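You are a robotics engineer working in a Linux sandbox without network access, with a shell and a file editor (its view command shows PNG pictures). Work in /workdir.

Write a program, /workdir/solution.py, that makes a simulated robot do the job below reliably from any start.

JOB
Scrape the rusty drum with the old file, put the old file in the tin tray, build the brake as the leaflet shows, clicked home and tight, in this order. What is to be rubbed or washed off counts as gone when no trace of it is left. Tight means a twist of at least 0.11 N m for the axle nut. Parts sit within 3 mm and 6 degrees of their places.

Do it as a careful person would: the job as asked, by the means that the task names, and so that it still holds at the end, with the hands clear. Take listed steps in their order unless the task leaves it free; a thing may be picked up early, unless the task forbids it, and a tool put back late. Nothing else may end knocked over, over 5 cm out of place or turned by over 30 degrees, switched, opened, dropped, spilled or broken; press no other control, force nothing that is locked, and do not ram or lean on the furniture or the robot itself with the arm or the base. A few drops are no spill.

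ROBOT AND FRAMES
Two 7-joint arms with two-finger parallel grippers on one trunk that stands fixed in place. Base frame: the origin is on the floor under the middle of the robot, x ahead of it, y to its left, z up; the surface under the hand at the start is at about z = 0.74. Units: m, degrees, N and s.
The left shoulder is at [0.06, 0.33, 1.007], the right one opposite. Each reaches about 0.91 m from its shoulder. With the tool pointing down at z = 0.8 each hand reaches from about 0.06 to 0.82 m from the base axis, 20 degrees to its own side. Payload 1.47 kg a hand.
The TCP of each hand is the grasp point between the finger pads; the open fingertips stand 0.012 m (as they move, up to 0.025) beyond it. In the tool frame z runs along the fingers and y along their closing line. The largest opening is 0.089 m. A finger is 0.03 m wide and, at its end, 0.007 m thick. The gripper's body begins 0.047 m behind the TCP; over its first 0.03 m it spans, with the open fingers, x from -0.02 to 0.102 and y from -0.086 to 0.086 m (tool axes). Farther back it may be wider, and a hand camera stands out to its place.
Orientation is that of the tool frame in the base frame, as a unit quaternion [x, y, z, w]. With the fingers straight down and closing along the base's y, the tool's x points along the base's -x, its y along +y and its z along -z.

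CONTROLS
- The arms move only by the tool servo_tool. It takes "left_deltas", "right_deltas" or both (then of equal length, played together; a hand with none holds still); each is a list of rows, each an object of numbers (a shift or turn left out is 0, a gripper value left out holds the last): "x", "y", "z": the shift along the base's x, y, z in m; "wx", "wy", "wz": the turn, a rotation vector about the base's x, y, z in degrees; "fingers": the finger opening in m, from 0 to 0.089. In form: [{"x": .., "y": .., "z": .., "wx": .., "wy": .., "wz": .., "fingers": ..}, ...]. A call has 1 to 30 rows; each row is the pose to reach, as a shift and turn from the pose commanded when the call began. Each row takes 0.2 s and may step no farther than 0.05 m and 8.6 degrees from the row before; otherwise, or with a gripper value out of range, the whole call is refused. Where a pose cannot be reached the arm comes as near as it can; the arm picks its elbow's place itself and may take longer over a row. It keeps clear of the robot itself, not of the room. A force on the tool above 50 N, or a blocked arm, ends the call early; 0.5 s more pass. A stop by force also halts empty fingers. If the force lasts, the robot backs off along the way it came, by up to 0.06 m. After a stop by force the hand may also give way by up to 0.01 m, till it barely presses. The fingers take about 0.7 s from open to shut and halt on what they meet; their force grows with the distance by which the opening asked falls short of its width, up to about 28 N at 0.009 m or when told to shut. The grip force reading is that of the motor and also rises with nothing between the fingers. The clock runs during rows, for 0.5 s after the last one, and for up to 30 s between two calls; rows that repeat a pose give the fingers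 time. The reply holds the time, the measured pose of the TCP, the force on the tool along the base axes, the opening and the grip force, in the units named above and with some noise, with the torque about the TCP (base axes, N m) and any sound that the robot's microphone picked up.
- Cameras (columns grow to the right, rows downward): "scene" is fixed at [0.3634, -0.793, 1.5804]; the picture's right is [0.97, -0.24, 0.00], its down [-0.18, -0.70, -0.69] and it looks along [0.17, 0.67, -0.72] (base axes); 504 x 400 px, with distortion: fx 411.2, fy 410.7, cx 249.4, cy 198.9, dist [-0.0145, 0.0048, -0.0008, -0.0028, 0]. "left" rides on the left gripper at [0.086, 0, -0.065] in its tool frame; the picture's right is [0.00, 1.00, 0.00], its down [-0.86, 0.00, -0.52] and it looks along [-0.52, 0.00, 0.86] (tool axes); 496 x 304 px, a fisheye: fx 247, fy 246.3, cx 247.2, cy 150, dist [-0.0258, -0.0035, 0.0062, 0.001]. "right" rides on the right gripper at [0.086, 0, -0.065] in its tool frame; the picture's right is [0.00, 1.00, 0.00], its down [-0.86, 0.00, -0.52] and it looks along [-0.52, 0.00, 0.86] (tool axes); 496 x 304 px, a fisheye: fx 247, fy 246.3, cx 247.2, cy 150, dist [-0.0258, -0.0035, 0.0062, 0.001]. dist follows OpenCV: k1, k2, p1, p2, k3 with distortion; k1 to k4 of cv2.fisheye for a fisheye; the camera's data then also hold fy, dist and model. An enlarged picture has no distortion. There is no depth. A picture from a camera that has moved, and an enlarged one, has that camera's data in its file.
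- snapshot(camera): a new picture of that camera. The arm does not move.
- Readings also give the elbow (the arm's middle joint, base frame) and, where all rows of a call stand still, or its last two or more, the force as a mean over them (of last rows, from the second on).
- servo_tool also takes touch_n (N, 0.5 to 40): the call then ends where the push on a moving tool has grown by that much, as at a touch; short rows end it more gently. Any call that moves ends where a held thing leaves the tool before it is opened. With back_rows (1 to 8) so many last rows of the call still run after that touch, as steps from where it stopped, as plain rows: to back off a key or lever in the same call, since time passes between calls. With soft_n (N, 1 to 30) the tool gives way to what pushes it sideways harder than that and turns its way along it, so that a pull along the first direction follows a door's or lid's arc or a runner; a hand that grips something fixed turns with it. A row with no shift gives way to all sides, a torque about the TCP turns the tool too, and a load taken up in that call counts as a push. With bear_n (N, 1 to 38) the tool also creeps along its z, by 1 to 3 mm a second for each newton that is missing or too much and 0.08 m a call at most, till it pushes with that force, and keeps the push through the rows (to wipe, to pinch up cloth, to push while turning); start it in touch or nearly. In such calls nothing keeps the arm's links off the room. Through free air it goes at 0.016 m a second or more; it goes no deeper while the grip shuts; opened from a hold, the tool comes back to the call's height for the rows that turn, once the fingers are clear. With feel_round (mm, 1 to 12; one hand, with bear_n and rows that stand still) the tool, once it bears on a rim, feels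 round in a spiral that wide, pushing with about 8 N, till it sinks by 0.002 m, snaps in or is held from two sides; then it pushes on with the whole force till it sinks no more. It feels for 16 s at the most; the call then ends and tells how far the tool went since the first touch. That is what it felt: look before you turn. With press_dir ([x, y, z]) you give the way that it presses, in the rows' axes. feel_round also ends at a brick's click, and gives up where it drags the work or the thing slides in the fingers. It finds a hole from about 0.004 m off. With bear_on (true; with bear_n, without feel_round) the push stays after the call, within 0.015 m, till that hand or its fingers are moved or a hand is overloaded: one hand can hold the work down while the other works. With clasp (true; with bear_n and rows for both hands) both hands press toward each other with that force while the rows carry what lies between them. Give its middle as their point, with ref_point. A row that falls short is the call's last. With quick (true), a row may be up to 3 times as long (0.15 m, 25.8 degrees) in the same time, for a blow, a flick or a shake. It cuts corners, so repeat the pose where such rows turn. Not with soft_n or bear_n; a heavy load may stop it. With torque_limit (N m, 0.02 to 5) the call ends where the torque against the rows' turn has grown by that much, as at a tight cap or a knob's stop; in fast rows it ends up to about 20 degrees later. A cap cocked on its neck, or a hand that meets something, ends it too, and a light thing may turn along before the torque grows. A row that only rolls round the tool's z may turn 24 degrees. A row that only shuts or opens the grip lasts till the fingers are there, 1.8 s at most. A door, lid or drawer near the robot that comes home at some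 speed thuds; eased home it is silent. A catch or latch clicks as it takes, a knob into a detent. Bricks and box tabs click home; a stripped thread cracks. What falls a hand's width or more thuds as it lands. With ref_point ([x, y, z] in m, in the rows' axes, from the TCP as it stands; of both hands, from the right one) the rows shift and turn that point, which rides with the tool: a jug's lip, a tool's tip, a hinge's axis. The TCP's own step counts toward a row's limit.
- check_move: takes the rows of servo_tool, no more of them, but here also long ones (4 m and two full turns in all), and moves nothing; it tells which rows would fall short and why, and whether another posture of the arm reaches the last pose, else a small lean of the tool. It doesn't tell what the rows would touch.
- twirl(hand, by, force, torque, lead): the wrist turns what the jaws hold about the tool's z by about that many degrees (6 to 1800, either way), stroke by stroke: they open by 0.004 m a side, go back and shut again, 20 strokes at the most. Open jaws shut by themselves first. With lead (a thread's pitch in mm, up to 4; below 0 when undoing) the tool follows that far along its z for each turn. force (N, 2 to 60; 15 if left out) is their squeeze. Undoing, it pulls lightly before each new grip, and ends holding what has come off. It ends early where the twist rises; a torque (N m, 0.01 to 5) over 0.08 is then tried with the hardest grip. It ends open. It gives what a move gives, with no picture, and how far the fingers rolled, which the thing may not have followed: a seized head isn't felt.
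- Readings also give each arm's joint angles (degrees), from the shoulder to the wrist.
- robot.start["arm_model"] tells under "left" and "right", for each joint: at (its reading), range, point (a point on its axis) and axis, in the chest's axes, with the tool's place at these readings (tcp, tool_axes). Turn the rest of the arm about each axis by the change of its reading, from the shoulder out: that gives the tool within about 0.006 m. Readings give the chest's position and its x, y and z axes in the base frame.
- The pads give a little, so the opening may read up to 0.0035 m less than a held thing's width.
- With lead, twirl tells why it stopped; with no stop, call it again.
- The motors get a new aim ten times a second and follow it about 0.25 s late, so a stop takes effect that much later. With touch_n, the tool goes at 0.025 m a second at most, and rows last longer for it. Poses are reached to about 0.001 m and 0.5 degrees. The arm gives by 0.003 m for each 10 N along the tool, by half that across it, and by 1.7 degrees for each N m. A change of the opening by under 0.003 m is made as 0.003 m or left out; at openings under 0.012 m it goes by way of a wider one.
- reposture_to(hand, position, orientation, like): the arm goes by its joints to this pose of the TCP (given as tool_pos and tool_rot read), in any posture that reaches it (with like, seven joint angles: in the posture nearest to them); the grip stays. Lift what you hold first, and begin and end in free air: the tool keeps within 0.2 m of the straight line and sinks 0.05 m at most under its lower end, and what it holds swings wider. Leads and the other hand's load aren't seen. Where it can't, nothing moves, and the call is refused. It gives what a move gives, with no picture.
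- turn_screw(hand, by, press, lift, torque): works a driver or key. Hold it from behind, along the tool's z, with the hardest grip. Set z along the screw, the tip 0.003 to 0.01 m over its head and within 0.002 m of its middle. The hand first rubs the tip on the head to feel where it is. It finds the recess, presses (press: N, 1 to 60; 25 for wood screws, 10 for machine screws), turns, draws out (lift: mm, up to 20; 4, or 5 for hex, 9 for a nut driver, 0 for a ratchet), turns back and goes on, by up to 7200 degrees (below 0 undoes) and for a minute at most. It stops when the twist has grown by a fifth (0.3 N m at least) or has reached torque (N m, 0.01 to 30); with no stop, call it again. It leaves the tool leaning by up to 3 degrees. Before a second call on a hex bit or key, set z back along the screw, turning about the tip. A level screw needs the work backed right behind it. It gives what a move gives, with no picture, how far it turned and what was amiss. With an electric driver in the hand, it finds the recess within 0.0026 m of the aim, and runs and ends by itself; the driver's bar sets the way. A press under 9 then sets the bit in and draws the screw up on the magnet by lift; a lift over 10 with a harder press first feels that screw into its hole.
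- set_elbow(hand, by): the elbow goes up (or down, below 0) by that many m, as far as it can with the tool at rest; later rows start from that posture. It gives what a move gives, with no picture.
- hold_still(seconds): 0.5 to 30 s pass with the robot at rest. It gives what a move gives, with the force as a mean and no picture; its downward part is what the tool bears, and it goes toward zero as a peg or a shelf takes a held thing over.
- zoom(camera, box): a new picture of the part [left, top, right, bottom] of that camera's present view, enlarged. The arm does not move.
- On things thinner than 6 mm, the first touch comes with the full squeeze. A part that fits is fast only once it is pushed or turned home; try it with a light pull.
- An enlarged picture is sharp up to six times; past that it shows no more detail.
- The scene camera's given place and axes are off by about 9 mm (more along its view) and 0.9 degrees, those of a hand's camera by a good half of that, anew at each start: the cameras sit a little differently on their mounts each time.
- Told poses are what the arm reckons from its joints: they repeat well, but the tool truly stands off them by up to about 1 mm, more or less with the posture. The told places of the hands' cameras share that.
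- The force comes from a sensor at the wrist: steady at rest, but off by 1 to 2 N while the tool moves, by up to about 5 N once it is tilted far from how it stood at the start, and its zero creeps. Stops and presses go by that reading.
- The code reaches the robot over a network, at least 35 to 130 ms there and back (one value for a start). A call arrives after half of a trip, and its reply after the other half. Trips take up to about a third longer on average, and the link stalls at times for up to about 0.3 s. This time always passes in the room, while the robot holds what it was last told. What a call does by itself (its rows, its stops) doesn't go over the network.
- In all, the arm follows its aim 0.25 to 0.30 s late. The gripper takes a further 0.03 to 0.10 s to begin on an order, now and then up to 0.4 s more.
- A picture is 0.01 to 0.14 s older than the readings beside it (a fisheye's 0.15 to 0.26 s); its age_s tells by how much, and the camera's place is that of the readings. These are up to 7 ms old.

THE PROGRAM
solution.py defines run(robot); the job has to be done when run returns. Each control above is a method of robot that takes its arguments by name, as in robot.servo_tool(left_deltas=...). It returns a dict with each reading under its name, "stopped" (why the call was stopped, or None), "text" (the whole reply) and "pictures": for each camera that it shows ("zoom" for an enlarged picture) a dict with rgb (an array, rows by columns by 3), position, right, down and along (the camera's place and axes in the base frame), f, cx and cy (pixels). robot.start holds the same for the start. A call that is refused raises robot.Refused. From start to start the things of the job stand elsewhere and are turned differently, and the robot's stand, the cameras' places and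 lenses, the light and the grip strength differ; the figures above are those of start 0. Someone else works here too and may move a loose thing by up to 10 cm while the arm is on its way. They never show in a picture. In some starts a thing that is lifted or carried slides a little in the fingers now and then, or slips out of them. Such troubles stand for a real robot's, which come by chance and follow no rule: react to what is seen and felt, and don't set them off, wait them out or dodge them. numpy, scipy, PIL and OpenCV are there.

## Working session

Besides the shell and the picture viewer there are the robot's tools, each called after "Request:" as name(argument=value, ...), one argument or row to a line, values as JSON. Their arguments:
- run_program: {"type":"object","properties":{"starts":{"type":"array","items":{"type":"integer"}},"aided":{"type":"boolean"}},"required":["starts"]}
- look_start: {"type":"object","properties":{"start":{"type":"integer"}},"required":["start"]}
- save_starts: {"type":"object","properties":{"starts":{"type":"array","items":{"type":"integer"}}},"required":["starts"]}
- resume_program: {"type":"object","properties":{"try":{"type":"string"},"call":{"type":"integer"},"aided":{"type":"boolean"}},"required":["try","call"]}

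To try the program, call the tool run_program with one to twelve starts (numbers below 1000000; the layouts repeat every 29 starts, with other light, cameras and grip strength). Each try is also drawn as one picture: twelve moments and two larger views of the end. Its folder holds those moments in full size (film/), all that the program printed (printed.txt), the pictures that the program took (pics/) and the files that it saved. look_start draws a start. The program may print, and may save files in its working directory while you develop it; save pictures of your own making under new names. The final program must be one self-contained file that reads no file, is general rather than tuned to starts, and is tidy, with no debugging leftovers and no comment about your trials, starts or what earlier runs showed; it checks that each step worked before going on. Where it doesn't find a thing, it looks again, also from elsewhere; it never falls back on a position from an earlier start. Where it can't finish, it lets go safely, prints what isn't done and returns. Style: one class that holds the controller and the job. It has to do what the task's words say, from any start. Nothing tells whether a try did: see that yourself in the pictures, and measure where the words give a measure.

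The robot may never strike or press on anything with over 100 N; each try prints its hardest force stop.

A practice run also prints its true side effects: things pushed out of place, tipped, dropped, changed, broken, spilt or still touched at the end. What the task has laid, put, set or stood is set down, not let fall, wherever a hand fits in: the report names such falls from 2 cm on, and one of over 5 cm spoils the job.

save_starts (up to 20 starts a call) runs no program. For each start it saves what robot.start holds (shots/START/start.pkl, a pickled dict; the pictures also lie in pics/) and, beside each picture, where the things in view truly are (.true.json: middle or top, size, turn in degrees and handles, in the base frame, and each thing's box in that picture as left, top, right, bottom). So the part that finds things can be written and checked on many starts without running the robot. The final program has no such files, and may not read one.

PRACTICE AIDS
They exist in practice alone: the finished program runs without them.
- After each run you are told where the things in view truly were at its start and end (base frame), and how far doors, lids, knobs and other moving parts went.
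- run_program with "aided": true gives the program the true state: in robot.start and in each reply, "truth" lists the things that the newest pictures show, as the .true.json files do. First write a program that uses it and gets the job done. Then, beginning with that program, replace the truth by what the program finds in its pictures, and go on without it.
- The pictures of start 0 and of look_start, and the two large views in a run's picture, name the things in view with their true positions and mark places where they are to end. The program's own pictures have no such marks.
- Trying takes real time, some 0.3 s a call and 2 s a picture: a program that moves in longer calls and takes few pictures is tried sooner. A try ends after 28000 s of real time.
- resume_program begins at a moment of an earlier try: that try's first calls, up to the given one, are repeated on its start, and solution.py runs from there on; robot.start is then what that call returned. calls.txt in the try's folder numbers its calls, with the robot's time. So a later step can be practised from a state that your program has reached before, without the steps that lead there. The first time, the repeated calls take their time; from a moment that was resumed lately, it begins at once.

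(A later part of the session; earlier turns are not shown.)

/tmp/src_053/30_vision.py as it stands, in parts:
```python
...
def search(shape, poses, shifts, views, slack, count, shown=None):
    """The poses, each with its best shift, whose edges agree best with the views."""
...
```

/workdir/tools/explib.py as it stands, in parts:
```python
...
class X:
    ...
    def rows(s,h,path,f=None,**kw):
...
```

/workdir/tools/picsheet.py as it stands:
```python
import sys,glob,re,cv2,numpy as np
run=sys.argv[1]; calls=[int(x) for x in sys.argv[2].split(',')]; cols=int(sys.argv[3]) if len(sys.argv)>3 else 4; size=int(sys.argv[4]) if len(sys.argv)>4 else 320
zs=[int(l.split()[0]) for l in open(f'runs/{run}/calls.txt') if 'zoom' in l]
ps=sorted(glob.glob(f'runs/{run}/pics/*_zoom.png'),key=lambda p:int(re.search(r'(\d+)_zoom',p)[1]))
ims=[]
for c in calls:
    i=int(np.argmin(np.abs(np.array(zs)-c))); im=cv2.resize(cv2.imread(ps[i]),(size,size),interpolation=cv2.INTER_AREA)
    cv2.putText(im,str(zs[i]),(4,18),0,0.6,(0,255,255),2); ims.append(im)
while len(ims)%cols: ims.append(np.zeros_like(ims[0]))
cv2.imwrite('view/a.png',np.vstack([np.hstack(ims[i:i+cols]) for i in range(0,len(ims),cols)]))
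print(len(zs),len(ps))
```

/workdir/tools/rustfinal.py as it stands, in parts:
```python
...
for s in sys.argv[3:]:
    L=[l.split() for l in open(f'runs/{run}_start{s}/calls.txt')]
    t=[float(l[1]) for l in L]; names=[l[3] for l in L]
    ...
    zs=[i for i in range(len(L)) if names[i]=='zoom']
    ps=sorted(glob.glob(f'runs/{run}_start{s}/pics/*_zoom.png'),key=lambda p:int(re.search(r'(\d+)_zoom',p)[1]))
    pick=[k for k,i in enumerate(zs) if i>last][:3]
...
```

View /workdir/runs/054_start21/film.png

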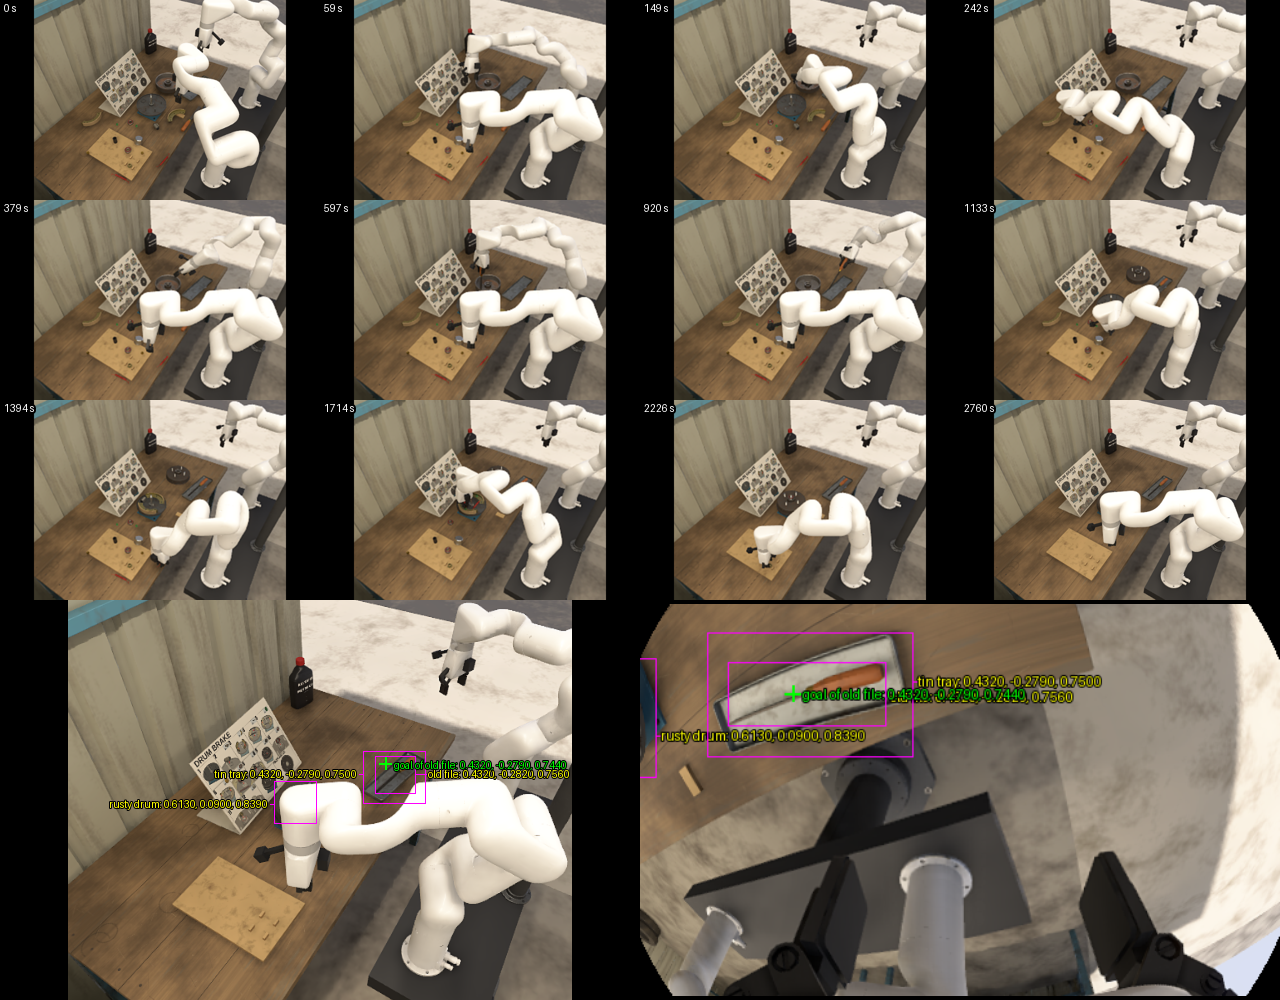

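```bash
cd /workdir && awk '$1>1350 && $4=="zoom"{printf "%s ", $1}' runs/054_start21/calls.txt; python3 tools/picsheet.py 054_start21 1358,1362,1366,1375,1380,1386,1409,1411,1413,1440,1442,1444,1453,1456,1486,1489,1501,1512,1526 5 300; sed -n 1350,1396p runs/054_start21/calls.txt | awk '{printf "%s:%s:%s ", $1,$2,substr($4,1,5)}'; cat src/50_robot.py
```

```text
1355 1361 1372 1374 1376 1409 1411 1413 1440 1442 1444 1453 1456 1460 1463 1466 1469 1472 1475 1478 1481 1486 1489 1492 1495 1501 1512 1526 229 229
1350:2416.1:servo 1351:2450.0:twirl 1352:2450.8:servo 1353:2451.8:servo 1354:2452.9:hold_ 1355:2453.0:zoom 1356:2457.2:servo 1357:2458.2:servo 1358:2460.6:repos 1359:2463.2:servo 1360:2464.3:hold_ 1361:2464.3:zoom 1362:2465.4:servo 1363:2466.4:servo 1364:2467.5:servo 1365:2470.2:servo 1366:2471.8:servo 1367:2473.6:servo 1368:2475.6:servo 1369:2477.8:repos 1370:2478.9:servo 1371:2480.0:hold_ 1372:2480.1:zoom 1373:2481.2:hold_ 1374:2481.3:zoom 1375:2482.5:hold_ 1376:2482.6:zoom 1377:2483.7:servo 1378:2484.7:servo 1379:2485.7:servo 1380:2486.8:hold_ 1381:2488.3:servo 1382:2491.8:servo 1383:2493.0:servo 1384:2494.2:servo 1385:2495.5:servo 1386:2498.9:servo 1387:2500.1:servo 1388:2501.3:servo 1389:2502.6:servo 1390:2504.8:servo 1391:2521.7:servo 1392:2525.1:servo 1393:2526.3:servo 1394:2527.5:servo 1395:2528.8:servo 1396:2546.0:servo 

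class Trouble(Exception):
    """A step did not work."""


class Surprise(Trouble):
    """Things are not as they were thought to be."""


class BrakeJob:
    """Controller for both arms, and the job."""

    def __init__(self, robot):
        self.robot, self.state = robot, robot.start
        self.troubles = Trouble, robot.Refused, ValueError
        chest = frame(self.state["chest axes"][2], self.state["chest axes"][0],
                      1000 * np.array(self.state["chest position"]))
        self.arm = {hand: make_arm(robot.start["arm_model"][hand], chest) for hand in ("left", "right")}
        self.lens = {hand: robot.start["pictures"][hand] for hand in self.arm}
        self.mount = dict.fromkeys(self.arm, MOUNT)
        self.load = dict.fromkeys(self.arm)
        self.shapes = make_shapes()
        self.grasps = cache(lambda kind: make_grasps(kind, self.shapes[kind]))
        self.bias = {hand: np.zeros(3) for hand in self.arm}
        self.aim = {hand: self.tool(hand) for hand in self.arm}
        self.things, self.plate, self.board, self.table = [], None, None, 740.0
        self.clicks, self.rusty, self.perches, self.blocked = 0, list(SECTORS), [], []

    # ------------------------------------------------------------ readings

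    def tool(self, hand):
        pose = shift(1000 * np.array(self.state[hand + "_tool_pos"]) + self.bias[hand])
        pose[:3, :3] = Rotation.from_quat(self.state[hand + "_tool_rot"]).as_matrix()
        return pose

    def width(self, hand):
        return 1000 * self.state[hand + "_grip_width"]

    def force(self, hand):
        return np.array(self.state[hand + "_contact_force"])

    def joints(self, hand):
        return np.array(self.state[hand + "_joint angles"])

    def call(self, control, **arguments):
        """Runs a control that gives readings; tells why it stopped, if it did."""
        self.state = getattr(self.robot, control)(**arguments)
        stopped, sounds = self.state["stopped"], self.state["text"].partition("heard:")[2].partition("\n")[0]
        self.clicks += "snap" in sounds or "click" in sounds
        if stopped and "left the tool" in stopped:
            raise Surprise("a thing slipped out of the fingers")
        return stopped

    def rest(self, seconds=0.5):
        self.call("hold_still", seconds=seconds)

    # ------------------------------------------------------------ moving

    def follow(self, paths, opening=None, **options):
        """Plays a list of poses for each hand in paths, going on from the poses last aimed at."""
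        length = max(map(len, paths.values()))
        for first in range(0, length, 30):
            rows = {}
            for hand, path in paths.items():
                aim, rows[hand + "_deltas"] = self.aim[hand], []
                for pose in path[first:first + 30]:
                    row = dict(zip(("x", "y", "z", "wx", "wy", "wz"),
                                   np.r_[(pose - aim)[:3, 3] / 1000, twist(aim, pose)].tolist()))
                    rows[hand + "_deltas"].append(row if opening is None else dict(row, fingers=opening / 1000))
                    self.aim[hand] = pose
            stopped = self.call("servo_tool", **rows, **options)
            if stopped or "bear_n" in options:
                self.aim.update({hand: self.tool(hand) for hand in paths})
            if stopped:
                return stopped
        return None

    def move(self, hand, goal, step=45, opening=None, **options):
        """Straight move of a free hand, measured from where it truly stands."""
        self.aim[hand] = self.tool(hand)
        return self.follow({hand: between(self.aim[hand], goal, step) + [goal]}, opening, **options)

    def align(self, hand, goal, step=30):
        """Straight move that is repeated till the hand stands exactly."""
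        for _ in range(3):
            if self.move(hand, goal, step, **({"touch_n": 12} if step < 10 else {})):
                raise Surprise("the hand met something on its way")
            if norm((self.tool(hand) - goal)[:3, 3]) < 0.3 and norm(twist(self.tool(hand), goal)) < 0.3:
                return

    def rise(self, hand, height, step=20, way=Z, **options):
        return self.follow({hand: between(self.aim[hand], shift(height * way) @ self.aim[hand], step)}, **options)

    def fingers(self, hand, opening):
        return self.follow({hand: [self.aim[hand]]}, opening)

    def sink(self, hand):
        """The way to aim so as to push straight down: it leans toward the shoulder, since the arm gives away from it."""
        return unit(0.23 * unit((self.arm[hand]["shoulder"] - self.tool(hand)[:3, 3]) * [1, 1, 0]) - Z)

    def press(self, hand, force, seconds=1.6, upright=False, **options):
        """Pushes down with this force; what has far to sink is pushed upright."""
        return self.follow({hand: [self.aim[hand]] * round(seconds / 0.2)}, bear_n=force,
                           press_dir=(-Z if upright else self.sink(hand)).tolist(), **options)

    def unload(self, hand, free):
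        """Gives way till the hand feels what it felt in free air."""
        for _ in range(3):
            if norm(push := self.force(hand) - free) < 2:
                return
            self.follow({hand: [shift(push * [0.12, 0.12, 0] - 0.33 * push[2] * self.sink(hand)) @ self.aim[hand]] * 3})

    def ground(self, points):
        """Height of the table, or of the parts board, under each point."""
        height = np.full(points.shape[:-1], self.table)
        if self.board is not None:
            height[(np.abs(apply(inv(self.board), points)[..., :2]) < BOARD[:2] / 2).all(-1)] += BOARD[2]
        return height

    def skin(self, thing):
        """Surface points of a thing."""
        return apply(thing["pose"], self.shapes[thing["kind"]]["skin"])

    def obstacles(self, *but):
        """Surface points of all that is known to stand about."""
        for hand, thing in self.load.items():
            if thing is not None:
                thing["pose"] = self.tool(hand) @ thing["held"]
        return np.vstack([self.skin(thing) for thing in self.things if not any(thing is other for other in but)])

    def surroundings(self, hand):
        """All that this hand and its load have to keep clear of."""
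        other = OTHER[hand]
        return np.vstack([self.obstacles(self.load[hand]), apply(self.tool(other), hand_frame(round(self.width(other))))])

    def room(self, tool, boxes, points, limit=16, grace=0):
        """Free distance round boxes that ride with the tool."""
        corners = apply(tool, corners_of(boxes))
        points = points[points[:, 2] > corners[:, 2].min() - limit]
        return min((corners[:, 2] - self.ground(corners)).min() + grace,
                   box_distance(boxes, apply(inv(tool), points), limit))

    def above(self, tool, boxes):
        """Height of the boxes' lowest corner over the table."""
        return apply(tool, corners_of(boxes))[:, 2].min() - self.table

    def burden(self, hand):
        """The hand's load as boxes."""
        thing = self.load[hand]
        if thing is None:
            return np.zeros((0, 2, 3))
        skin = apply(thing["held"], self.shapes[thing["kind"]]["skin"])
        slices = np.array_split(skin[np.argsort(skin[:, np.ptp(skin, axis=0).argmax()])], 6)
        return np.array([[piece.min(0), piece.max(0)] for piece in slices])

    def bulk(self, hand):
        """The hand and its load as boxes."""
        return np.concatenate([hand_boxes(round(self.width(hand))), self.burden(hand)])

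    def effort(self, hand, tools):
        """How awkward poses are for the arm: more so if it has failed to get to a like one, and infinite if twice."""
        fails = sum((np.einsum("...ij,ij", tools[..., :3, :3], pose[:3, :3]) > 1 + 2 * np.cos(np.radians(40)))
                    & (norm(tools[..., :3, 3] - pose[:3, 3]) < 50) for one, pose in self.blocked if one == hand)
        return strain(self.arm[hand], tools) + np.where(fails > 1, np.inf, 6 * fails)

    def easiest(self, hand, paths, costs, boxes, points, margin=1.2):
        """Those of the paths (rows of tool poses) that are free and in reach, as (cost, index), the easiest first."""
        arm, paths = self.arm[hand], np.array(paths)
        costs = costs + self.effort(hand, paths).max(1)
        costs[(np.abs(np.diff(wrist_turn(arm, paths))) > 150).any(1)] = np.inf
        for i in np.argsort(costs)[:np.isfinite(costs).sum()]:
            if all(self.room(tool, boxes, points, margin + 1) > margin for tool in paths[i]) \
                    and all(posture(arm, tool) is not None for tool in paths[i]):
                yield costs[i], i

    def choose(self, what, *arguments):
        """Index of the easiest path."""
        for _, index in self.easiest(*arguments):
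            return index
        raise Trouble("there is no way to " + what)

    def raised(self, hand, pose, level, free):
        """A pose at least this high, with a free way to the given one, and its joint angles."""
        rise, inward = max(level - pose[2, 3], 0), unit((self.arm[hand]["shoulder"] - pose[:3, 3]) * [1, 1, 0])
        back = pose[:3, 2] * [1, 1, 0] * rise / min(pose[2, 2], -0.5)
        for aside in (0 * X, 25 * inward, back, 50 * inward, 90 * inward, -50 * inward, -100 * inward)[:7 if rise else 1]:
            above = shift(aside + rise * Z) @ pose
            if (joints := posture(self.arm[hand], above, 6)) is not None and free(between(pose, above, 8)):
                return above, joints
        return None, None

    def swing(self, hand, pose, joints):
        """Goes by the joints to a pose, in about this posture."""
        stopped = self.call("reposture_to", hand=hand, position=((pose[:3, 3] - self.bias[hand]) / 1000).tolist(),
                            orientation=Rotation.from_matrix(pose[:3, :3]).as_quat().tolist(), like=joints.tolist())
        self.aim[hand] = self.tool(hand)
        if stopped:
            raise Surprise("the hand was stopped on its way")

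    def travel(self, hand, goal, detour=True):
        """Takes the hand to the goal: straight up, by its joints through free air, and straight down."""
        arm, start, boxes, points = self.arm[hand], self.tool(hand), self.bulk(hand), self.surroundings(hand)
        tight = min(self.room(pose, boxes, points) for pose in (start, goal))
        tight -= max(1, tight / 3)

        def free(poses):
            return all(self.room(pose, boxes, points) > tight for pose in poses)

        def airy(pose):
            return self.room(pose, boxes, points, MARGIN + 1) > MARGIN and self.above(pose, boxes) > HEADROOM - 5

        if norm(twist(start, goal)) < 12 and norm((goal - start)[:2, 3]) < 15 and free(between(start, goal, 8, 3)):
            return self.align(hand, goal, 45)
        for tight, level in grid(np.unique([tight, min(tight, 0.7)])[::-1], self.table + LEVELS):
            up, begin = (start, self.joints(hand)) if start[2, 3] >= level else self.raised(hand, start, level, free)
            down, end = self.raised(hand, goal, level, free)
            if up is None or down is None:
                continue
            steps = np.linspace(begin, end, 3 + int(np.abs(end - begin) @ [4, 4, 2, 3, 2, 2, 1] / 6))
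            if not all(airy(forward(arm, joints)[0]) for joints in steps):
                continue
            if up is not start and self.move(hand, up):
                raise Surprise("the hand was stopped as it rose")
            try:
                for joints in halts(arm, begin, end)[:-1]:
                    self.swing(hand, forward(arm, joints)[0], joints)
                self.swing(hand, down, end)
            except self.robot.Refused:
                start = self.tool(hand)
                continue
            if level > goal[2, 3] and self.move(hand, goal, 30):
                raise Surprise("the hand was stopped as it came down")
            return None
        if not detour:
            self.blocked.append((hand, goal))
            raise Trouble("there is no free way for the " + hand + " hand")
        self.park(hand)
        return self.travel(hand, goal, False)

    def park(self, hand):
        side = np.sign(self.arm[hand]["shoulder"][1])
        home = placed(downward(20 * side), self.arm[hand]["shoulder"] + (280, 150 * side, 60))
        if norm((self.tool(hand) - home)[:3, 3]) > 20:
            self.travel(hand, home, False)

    # ------------------------------------------------------------ looking

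    def picture(self, hand, centre, radius):
        """An enlarged view, from where the hand stands, of the ball with this centre and radius."""
        self.rest()
        lens, tool = self.lens[hand], self.tool(hand)
        ray = apply(inv(tool @ self.mount[hand]), centre)
        middle = np.radians(angle(ray, Z)) * lens["f"] * unit(ray[:2]) + (lens["cx"], lens["cy"])
        half = np.clip(lens["f"] * np.arctan(radius / norm(ray)), 30, 140)
        middle = np.clip(middle, half, np.array(lens["rgb"].shape[1::-1]) - half)
        shot = self.robot.zoom(camera=hand, box=np.r_[middle - half, middle + half].tolist())["pictures"]["zoom"]
        return dict(rgb=shot["rgb"], pose=tool @ self.mount[hand], f=shot["f"], c=np.array([shot["cx"], shot["cy"]]),
                    tool=tool, fingers=hand_boxes(round(self.width(hand)))[:8], hand=hand)

    def viewpoints(self, hand, centre, distance, radius, count, apart, side, clear):
        """Hand poses from which the camera sees a place from about this side, so many degrees apart.

        The line of sight to a small place stays this clear of higher things.
        """
        arm, points, boxes = self.arm[hand], self.surroundings(hand), self.bulk(hand)
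        spot = MOUNT[:3, 3] + distance * turn(-np.clip(55 * radius / distance, 17, 30) * Y)[:3, 2]
        outward = heading(centre - arm["shoulder"])
        tools = np.array([placed(downward(outward + yaw, pitch, roll), centre) @ shift(-spot) for yaw, pitch, roll
                          in grid(np.arange(-135, 136, 45), (-12, 2, 17, 32, 47, 60), (-22, 0, 22))])
        eyes = unit(tools[:, :3] @ MOUNT[:, 3] - centre)
        cost = 0.5 * self.effort(hand, tools) + (angle(eyes, side) / (0.8 * apart)) ** 2
        if radius < 90:
            aside = points[(points[:, 2] > centre[2] + 25) & (norm(points - centre) < distance)] - centre
            gaps = np.array([norm(np.cross(aside, eye)).min(initial=18) for eye in eyes])
            cost += np.where(gaps < clear, np.inf, 2 * (18 - gaps))
        chosen, last = [], self.tool(hand)
        while len(chosen) < count:
            order = cost + np.array([norm(twist(last, tool)) for tool in tools]) / 250
            for i in np.argsort(order)[:np.isfinite(order).sum()]:
                if self.above(tools[i], boxes) > HEADROOM and self.room(tools[i], boxes, points, MARGIN + 4) > MARGIN + 3 \
                        and posture(arm, tools[i]) is not None:
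                    break
                cost[i] = np.inf
            else:
                break
            chosen.append(last := tools[i])
            alike = np.maximum(1 - angle(eyes, eyes[i]) / apart, 0)
            cost += np.where(alike > 0.7, np.inf, 12 * alike ** 2)
        return chosen

    def views(self, centre, radius, count=2, apart=48, hand=None, side=Z):
        """Views of the ball with this centre and radius, by the given hand or else by the nearer one."""
        eye = centre + side * [400, 400, 0]
        hand = hand or min(self.arm, key=lambda one: norm(self.arm[one]["shoulder"] - eye) + 60 * (one == "right"))
        self.park(OTHER[hand])
        if radius > 90 and self.load[hand] is None and self.width(hand) < WIDE - 3:
            self.fingers(hand, WIDE)
        found, distance = [], np.interp(radius, (70, 115, 250), (165, 250, 440))
        distance = max(distance, 2 * self.burden(hand)[..., 2].max(initial=0))
        for farther, clear in (1, 9), (1.3, 9), (1.7, 9), (1, 0), (1.3, 0), (1.6, 0), (2, 0):
            if len(tools := self.viewpoints(hand, centre, farther * distance, radius, count, apart, side, clear)) == count:
                break
        for tool in tools:
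            self.travel(hand, tool)
            found.append(self.picture(hand, centre, radius))
        return found

    def screened(self, views, thing):
        """The views, each knowing which other things may hide this one."""
        centre, radius = self.ball(thing)
        screens = [(self.shapes[other["kind"]], other["pose"]) for other in self.things
                   if other["kind"] != "board" and not any(other is one for one in (thing, *self.load.values()))
                   and norm(self.ball(other)[0] - centre) < self.ball(other)[1] + radius + 30]
        loads = {hand: self.burden(hand)[:0 if load is thing else None] for hand, load in self.load.items()}
        return [dict(view, screens=screens, fingers=np.concatenate([view["fingers"], loads[view["hand"]]])) for view in views]

    def ball(self, thing):
        """Centre and radius of a ball round the thing."""
        shape = self.shapes[thing["kind"]]
        return apply(thing["pose"], shape["middle"]), shape["size"]

    def glance(self, hand, thing, limits, axes=np.eye(4), span=3, swings=(0, 0, 0)):
        """One look at a thing from where the hand stands: its pose and support, which is None if too little shows.

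        It is sought within the span, and within the swings about the axes;
        limits tell how far off it is likely to be along and about these axes.
        """
        shape, pose, (centre, radius) = self.shapes[thing["kind"]], thing["pose"], self.ball(thing)
        (view,) = self.screened([self.picture(hand, centre, min(radius, 100) + 9 + span)], thing)
        shown = showing(shape, pose, view)
        if len(shown) < 20:
            return pose, None
        slack = max(1, span / 9)
        spans = [span if limit >= 1 else round(limit) for limit in limits[:3]]
        shifts = grid(*(np.unique(spaced(-each, each, slack)) for each in spans)) @ axes[:3, :3].T
        spins = grid(*(np.unique(spaced(-swing, swing, 150 / radius)) for swing in swings)) @ axes[:3, :3].T
        start = search(shape, [turn(spin, axes[:3, 3]) @ pose for spin in spins], shifts, [view], slack, 1, shown)[0]
        axes = placed(axes, centre)
        step = settle(lambda s: [(view, carried(nudged(axes, s) @ inv(axes) @ pose, shown))],
                      np.r_[apply(inv(axes) @ start, shape["middle"]), twist(pose, start) @ axes[:3, :3]], limits,
                      (2, 1.3, 0.9, 0.6, 0.35, 0.2))
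        pose = nudged(axes, step) @ inv(axes) @ pose
        return pose, support(view, carried(pose, shown)).mean()
```

View /workdir/view/a.png

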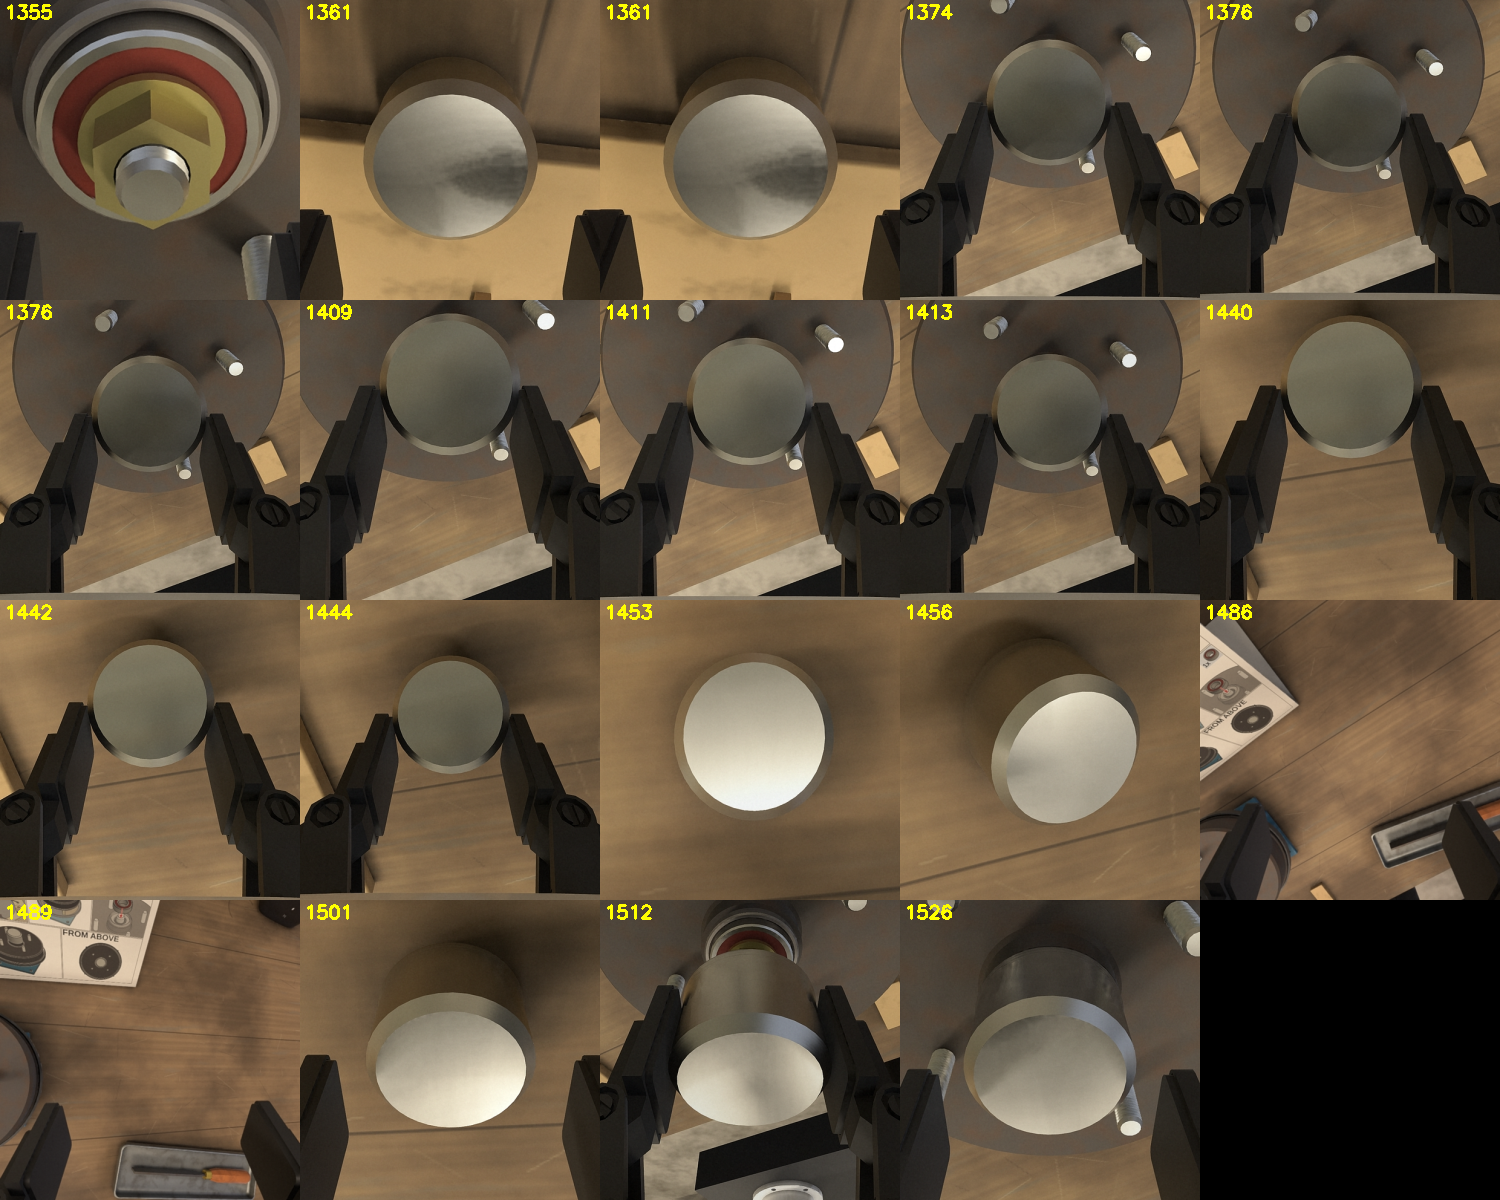

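```bash
cd /workdir && cat > tools/thumbs.py <<'E'
import sys,glob,re,cv2,numpy as np
# thumbs.py RUN before_twirl_count start...: the last zooms before the first twirl
run=sys.argv[1]; a,b=map(int,sys.argv[2].split(':')); size=int(sys.argv[3]); cols=int(sys.argv[4]); ims=[]
for s in sys.argv[5:]:
    L=[l.split() for l in open(f'runs/{run}_start{s}/calls.txt')]
    tw=min(int(l[0]) for l in L if l[3]=='twirl')
    zs=[int(l[0]) for l in L if l[3]=='zoom']
    ps=sorted(glob.glob(f'runs/{run}_start{s}/pics/*_zoom.png'),key=lambda p:int(re.search(r'(\d+)_zoom',p)[1]))
    pick=[k for k,z in enumerate(zs) if z<tw]
    for k in pick[-a:-b]:
        im=cv2.resize(cv2.imread(ps[k]),(size,size),interpolation=cv2.INTER_AREA); cv2.putText(im,f'{s}:{zs[k]}',(2,14),0,0.45,(0,255,255),1); ims.append(im)
    while len(ims)%cols: ims.append(np.zeros_like(ims[0]))
cv2.imwrite('view/a.png',np.vstack([np.hstack(ims[i:i+cols]) for i in range(0,len(ims),cols)]))
E
python3 tools/thumbs.py 054 31:1 150 10 23 26 27
```

```text
(no output)
```

View /workdir/view/a.png

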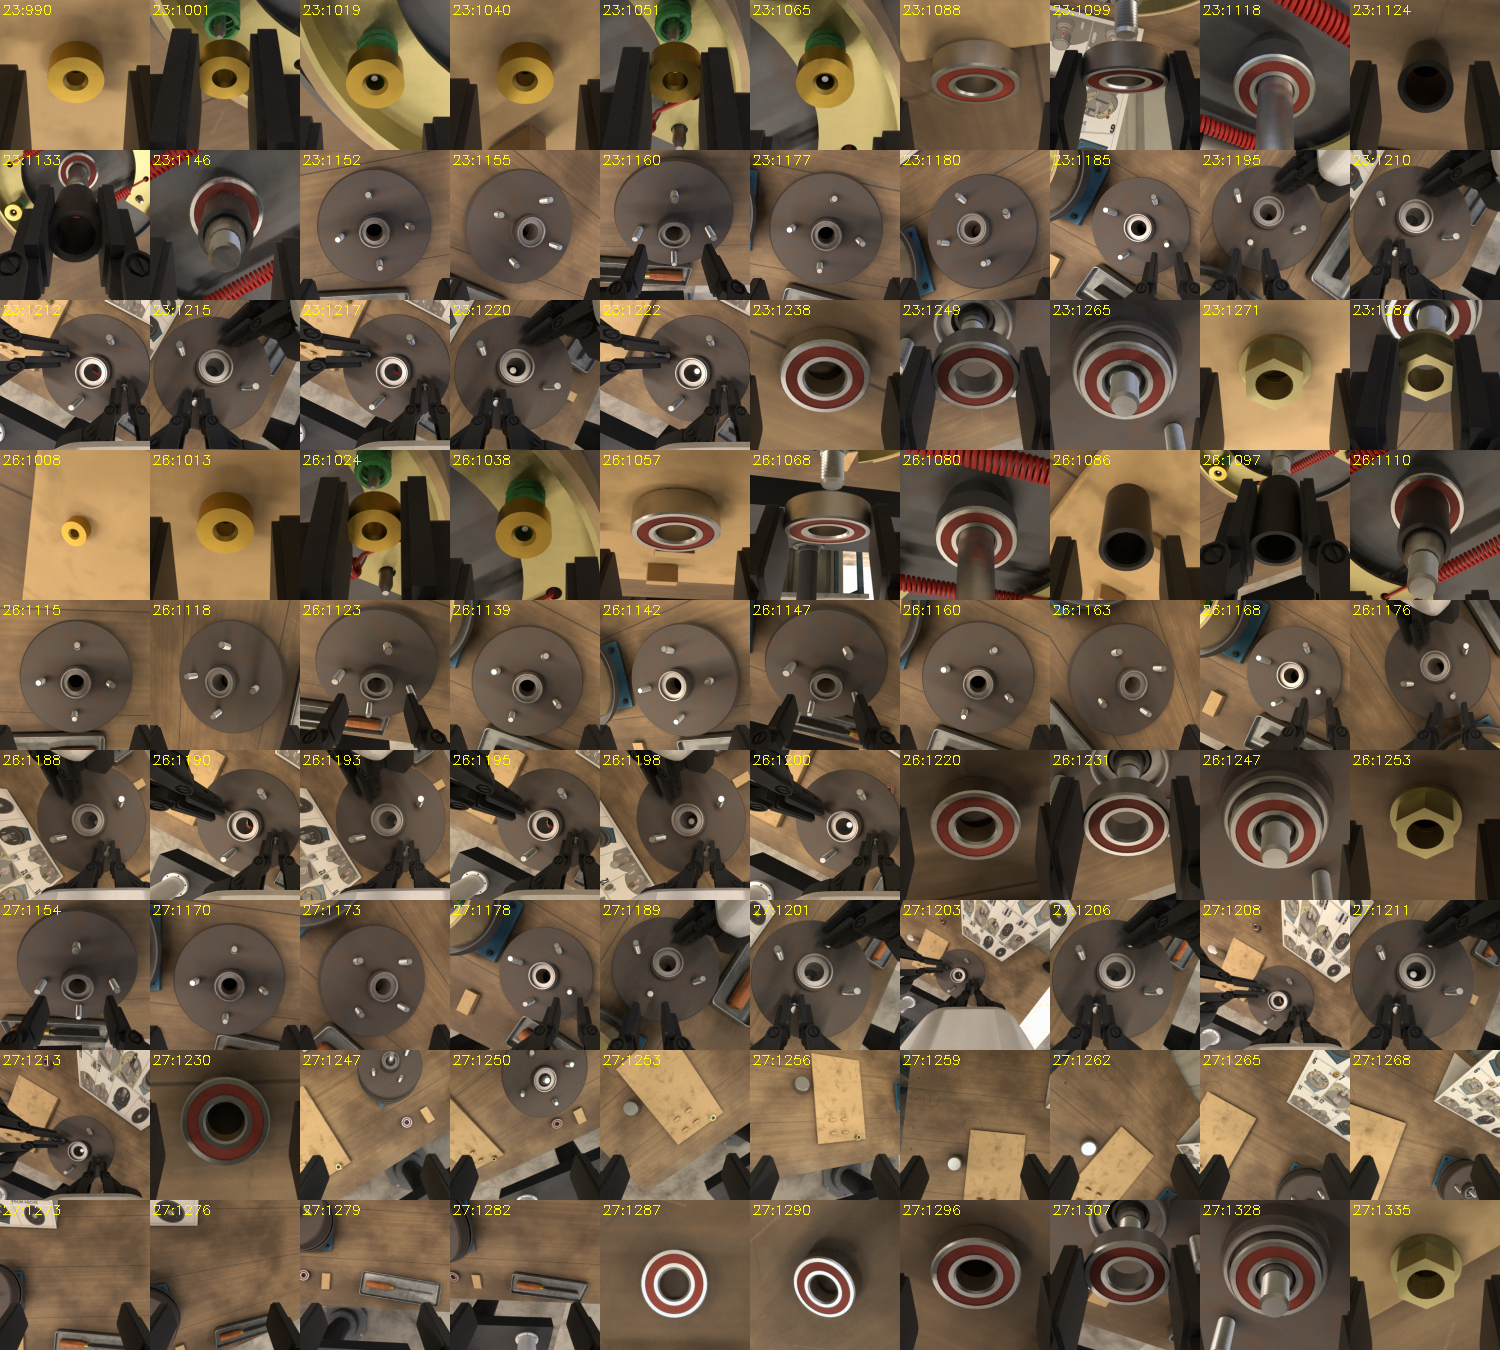

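```bash
cd /workdir && cat > tools/retainers.py <<'E'
import sys,glob,re,cv2,numpy as np
# the zooms of a run that show a yellow retainer in the middle with green beside it, and no fingers on it
run=sys.argv[1]; rows=[]; size=150; cols=10
for s in sys.argv[2:]:
    L=[l.split() for l in open(f'runs/{run}_start{s}/calls.txt')]
    zs=[int(l[0]) for l in L if l[3]=='zoom']
    ps=sorted(glob.glob(f'runs/{run}_start{s}/pics/*_zoom.png'),key=lambda p:int(re.search(r'(\d+)_zoom',p)[1]))
    ims=[]
    for z,p in zip(zs,ps):
        if z<700: continue
        im=cv2.resize(cv2.imread(p),(size,size),interpolation=cv2.INTER_AREA); h=cv2.cvtColor(im,cv2.COLOR_BGR2HSV)[20:130,35:115]
        green=((h[...,0]>45)&(h[...,0]<90)&(h[...,1]>90)&(h[...,2]>30)).mean(); gold=((h[...,0]>14)&(h[...,0]<27)&(h[...,1]>165)&(h[...,2]>70)).mean()
        if green>0.01 and gold>0.08:
            cv2.putText(im,f'{s}:{z}',(2,14),0,0.45,(0,255,255),1); ims.append(im)
    ims=ims[-cols:]
    while len(ims)<cols: ims.append(np.zeros((size,size,3),np.uint8))
    rows.append(np.hstack(ims))
cv2.imwrite('view/a.png',np.vstack(rows))
E
python3 tools/retainers.py 054 20 21 22 23 24 25 26 27
```

```text
(no output)
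```

View /workdir/view/a.png

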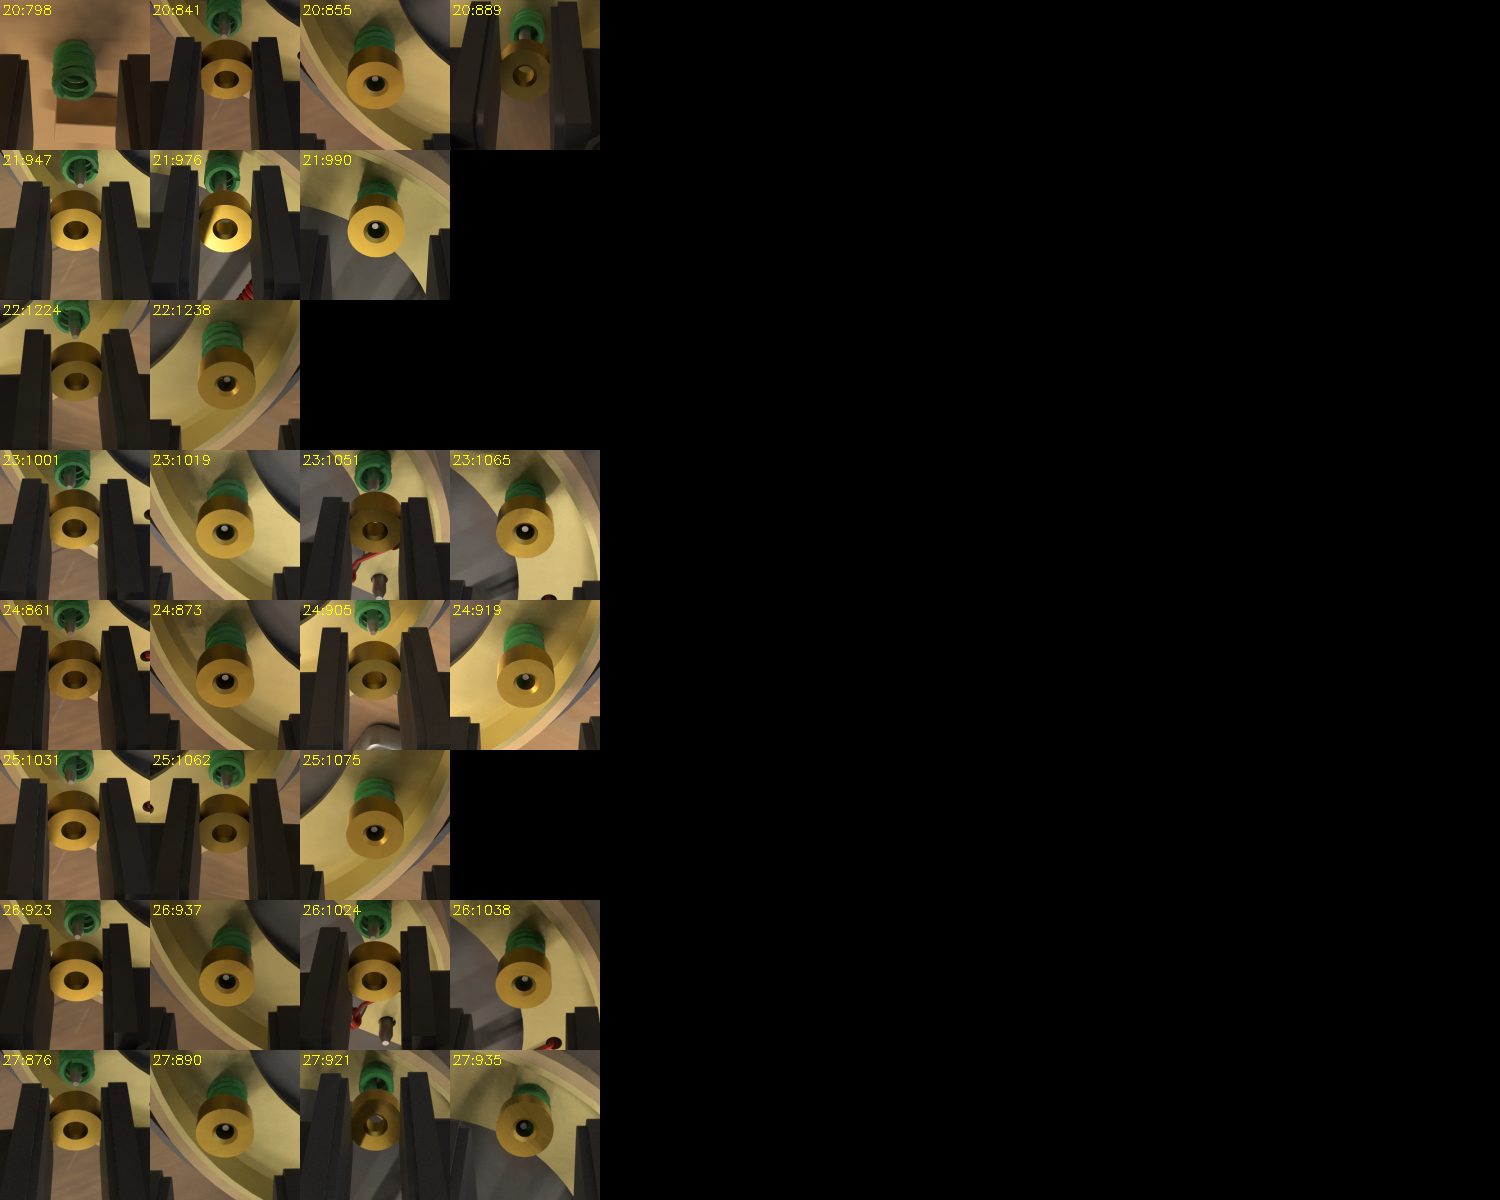

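```bash
cd /workdir && python3 tools/thumbs.py 054 81:21 150 10 22
```

```text
(no output)
```

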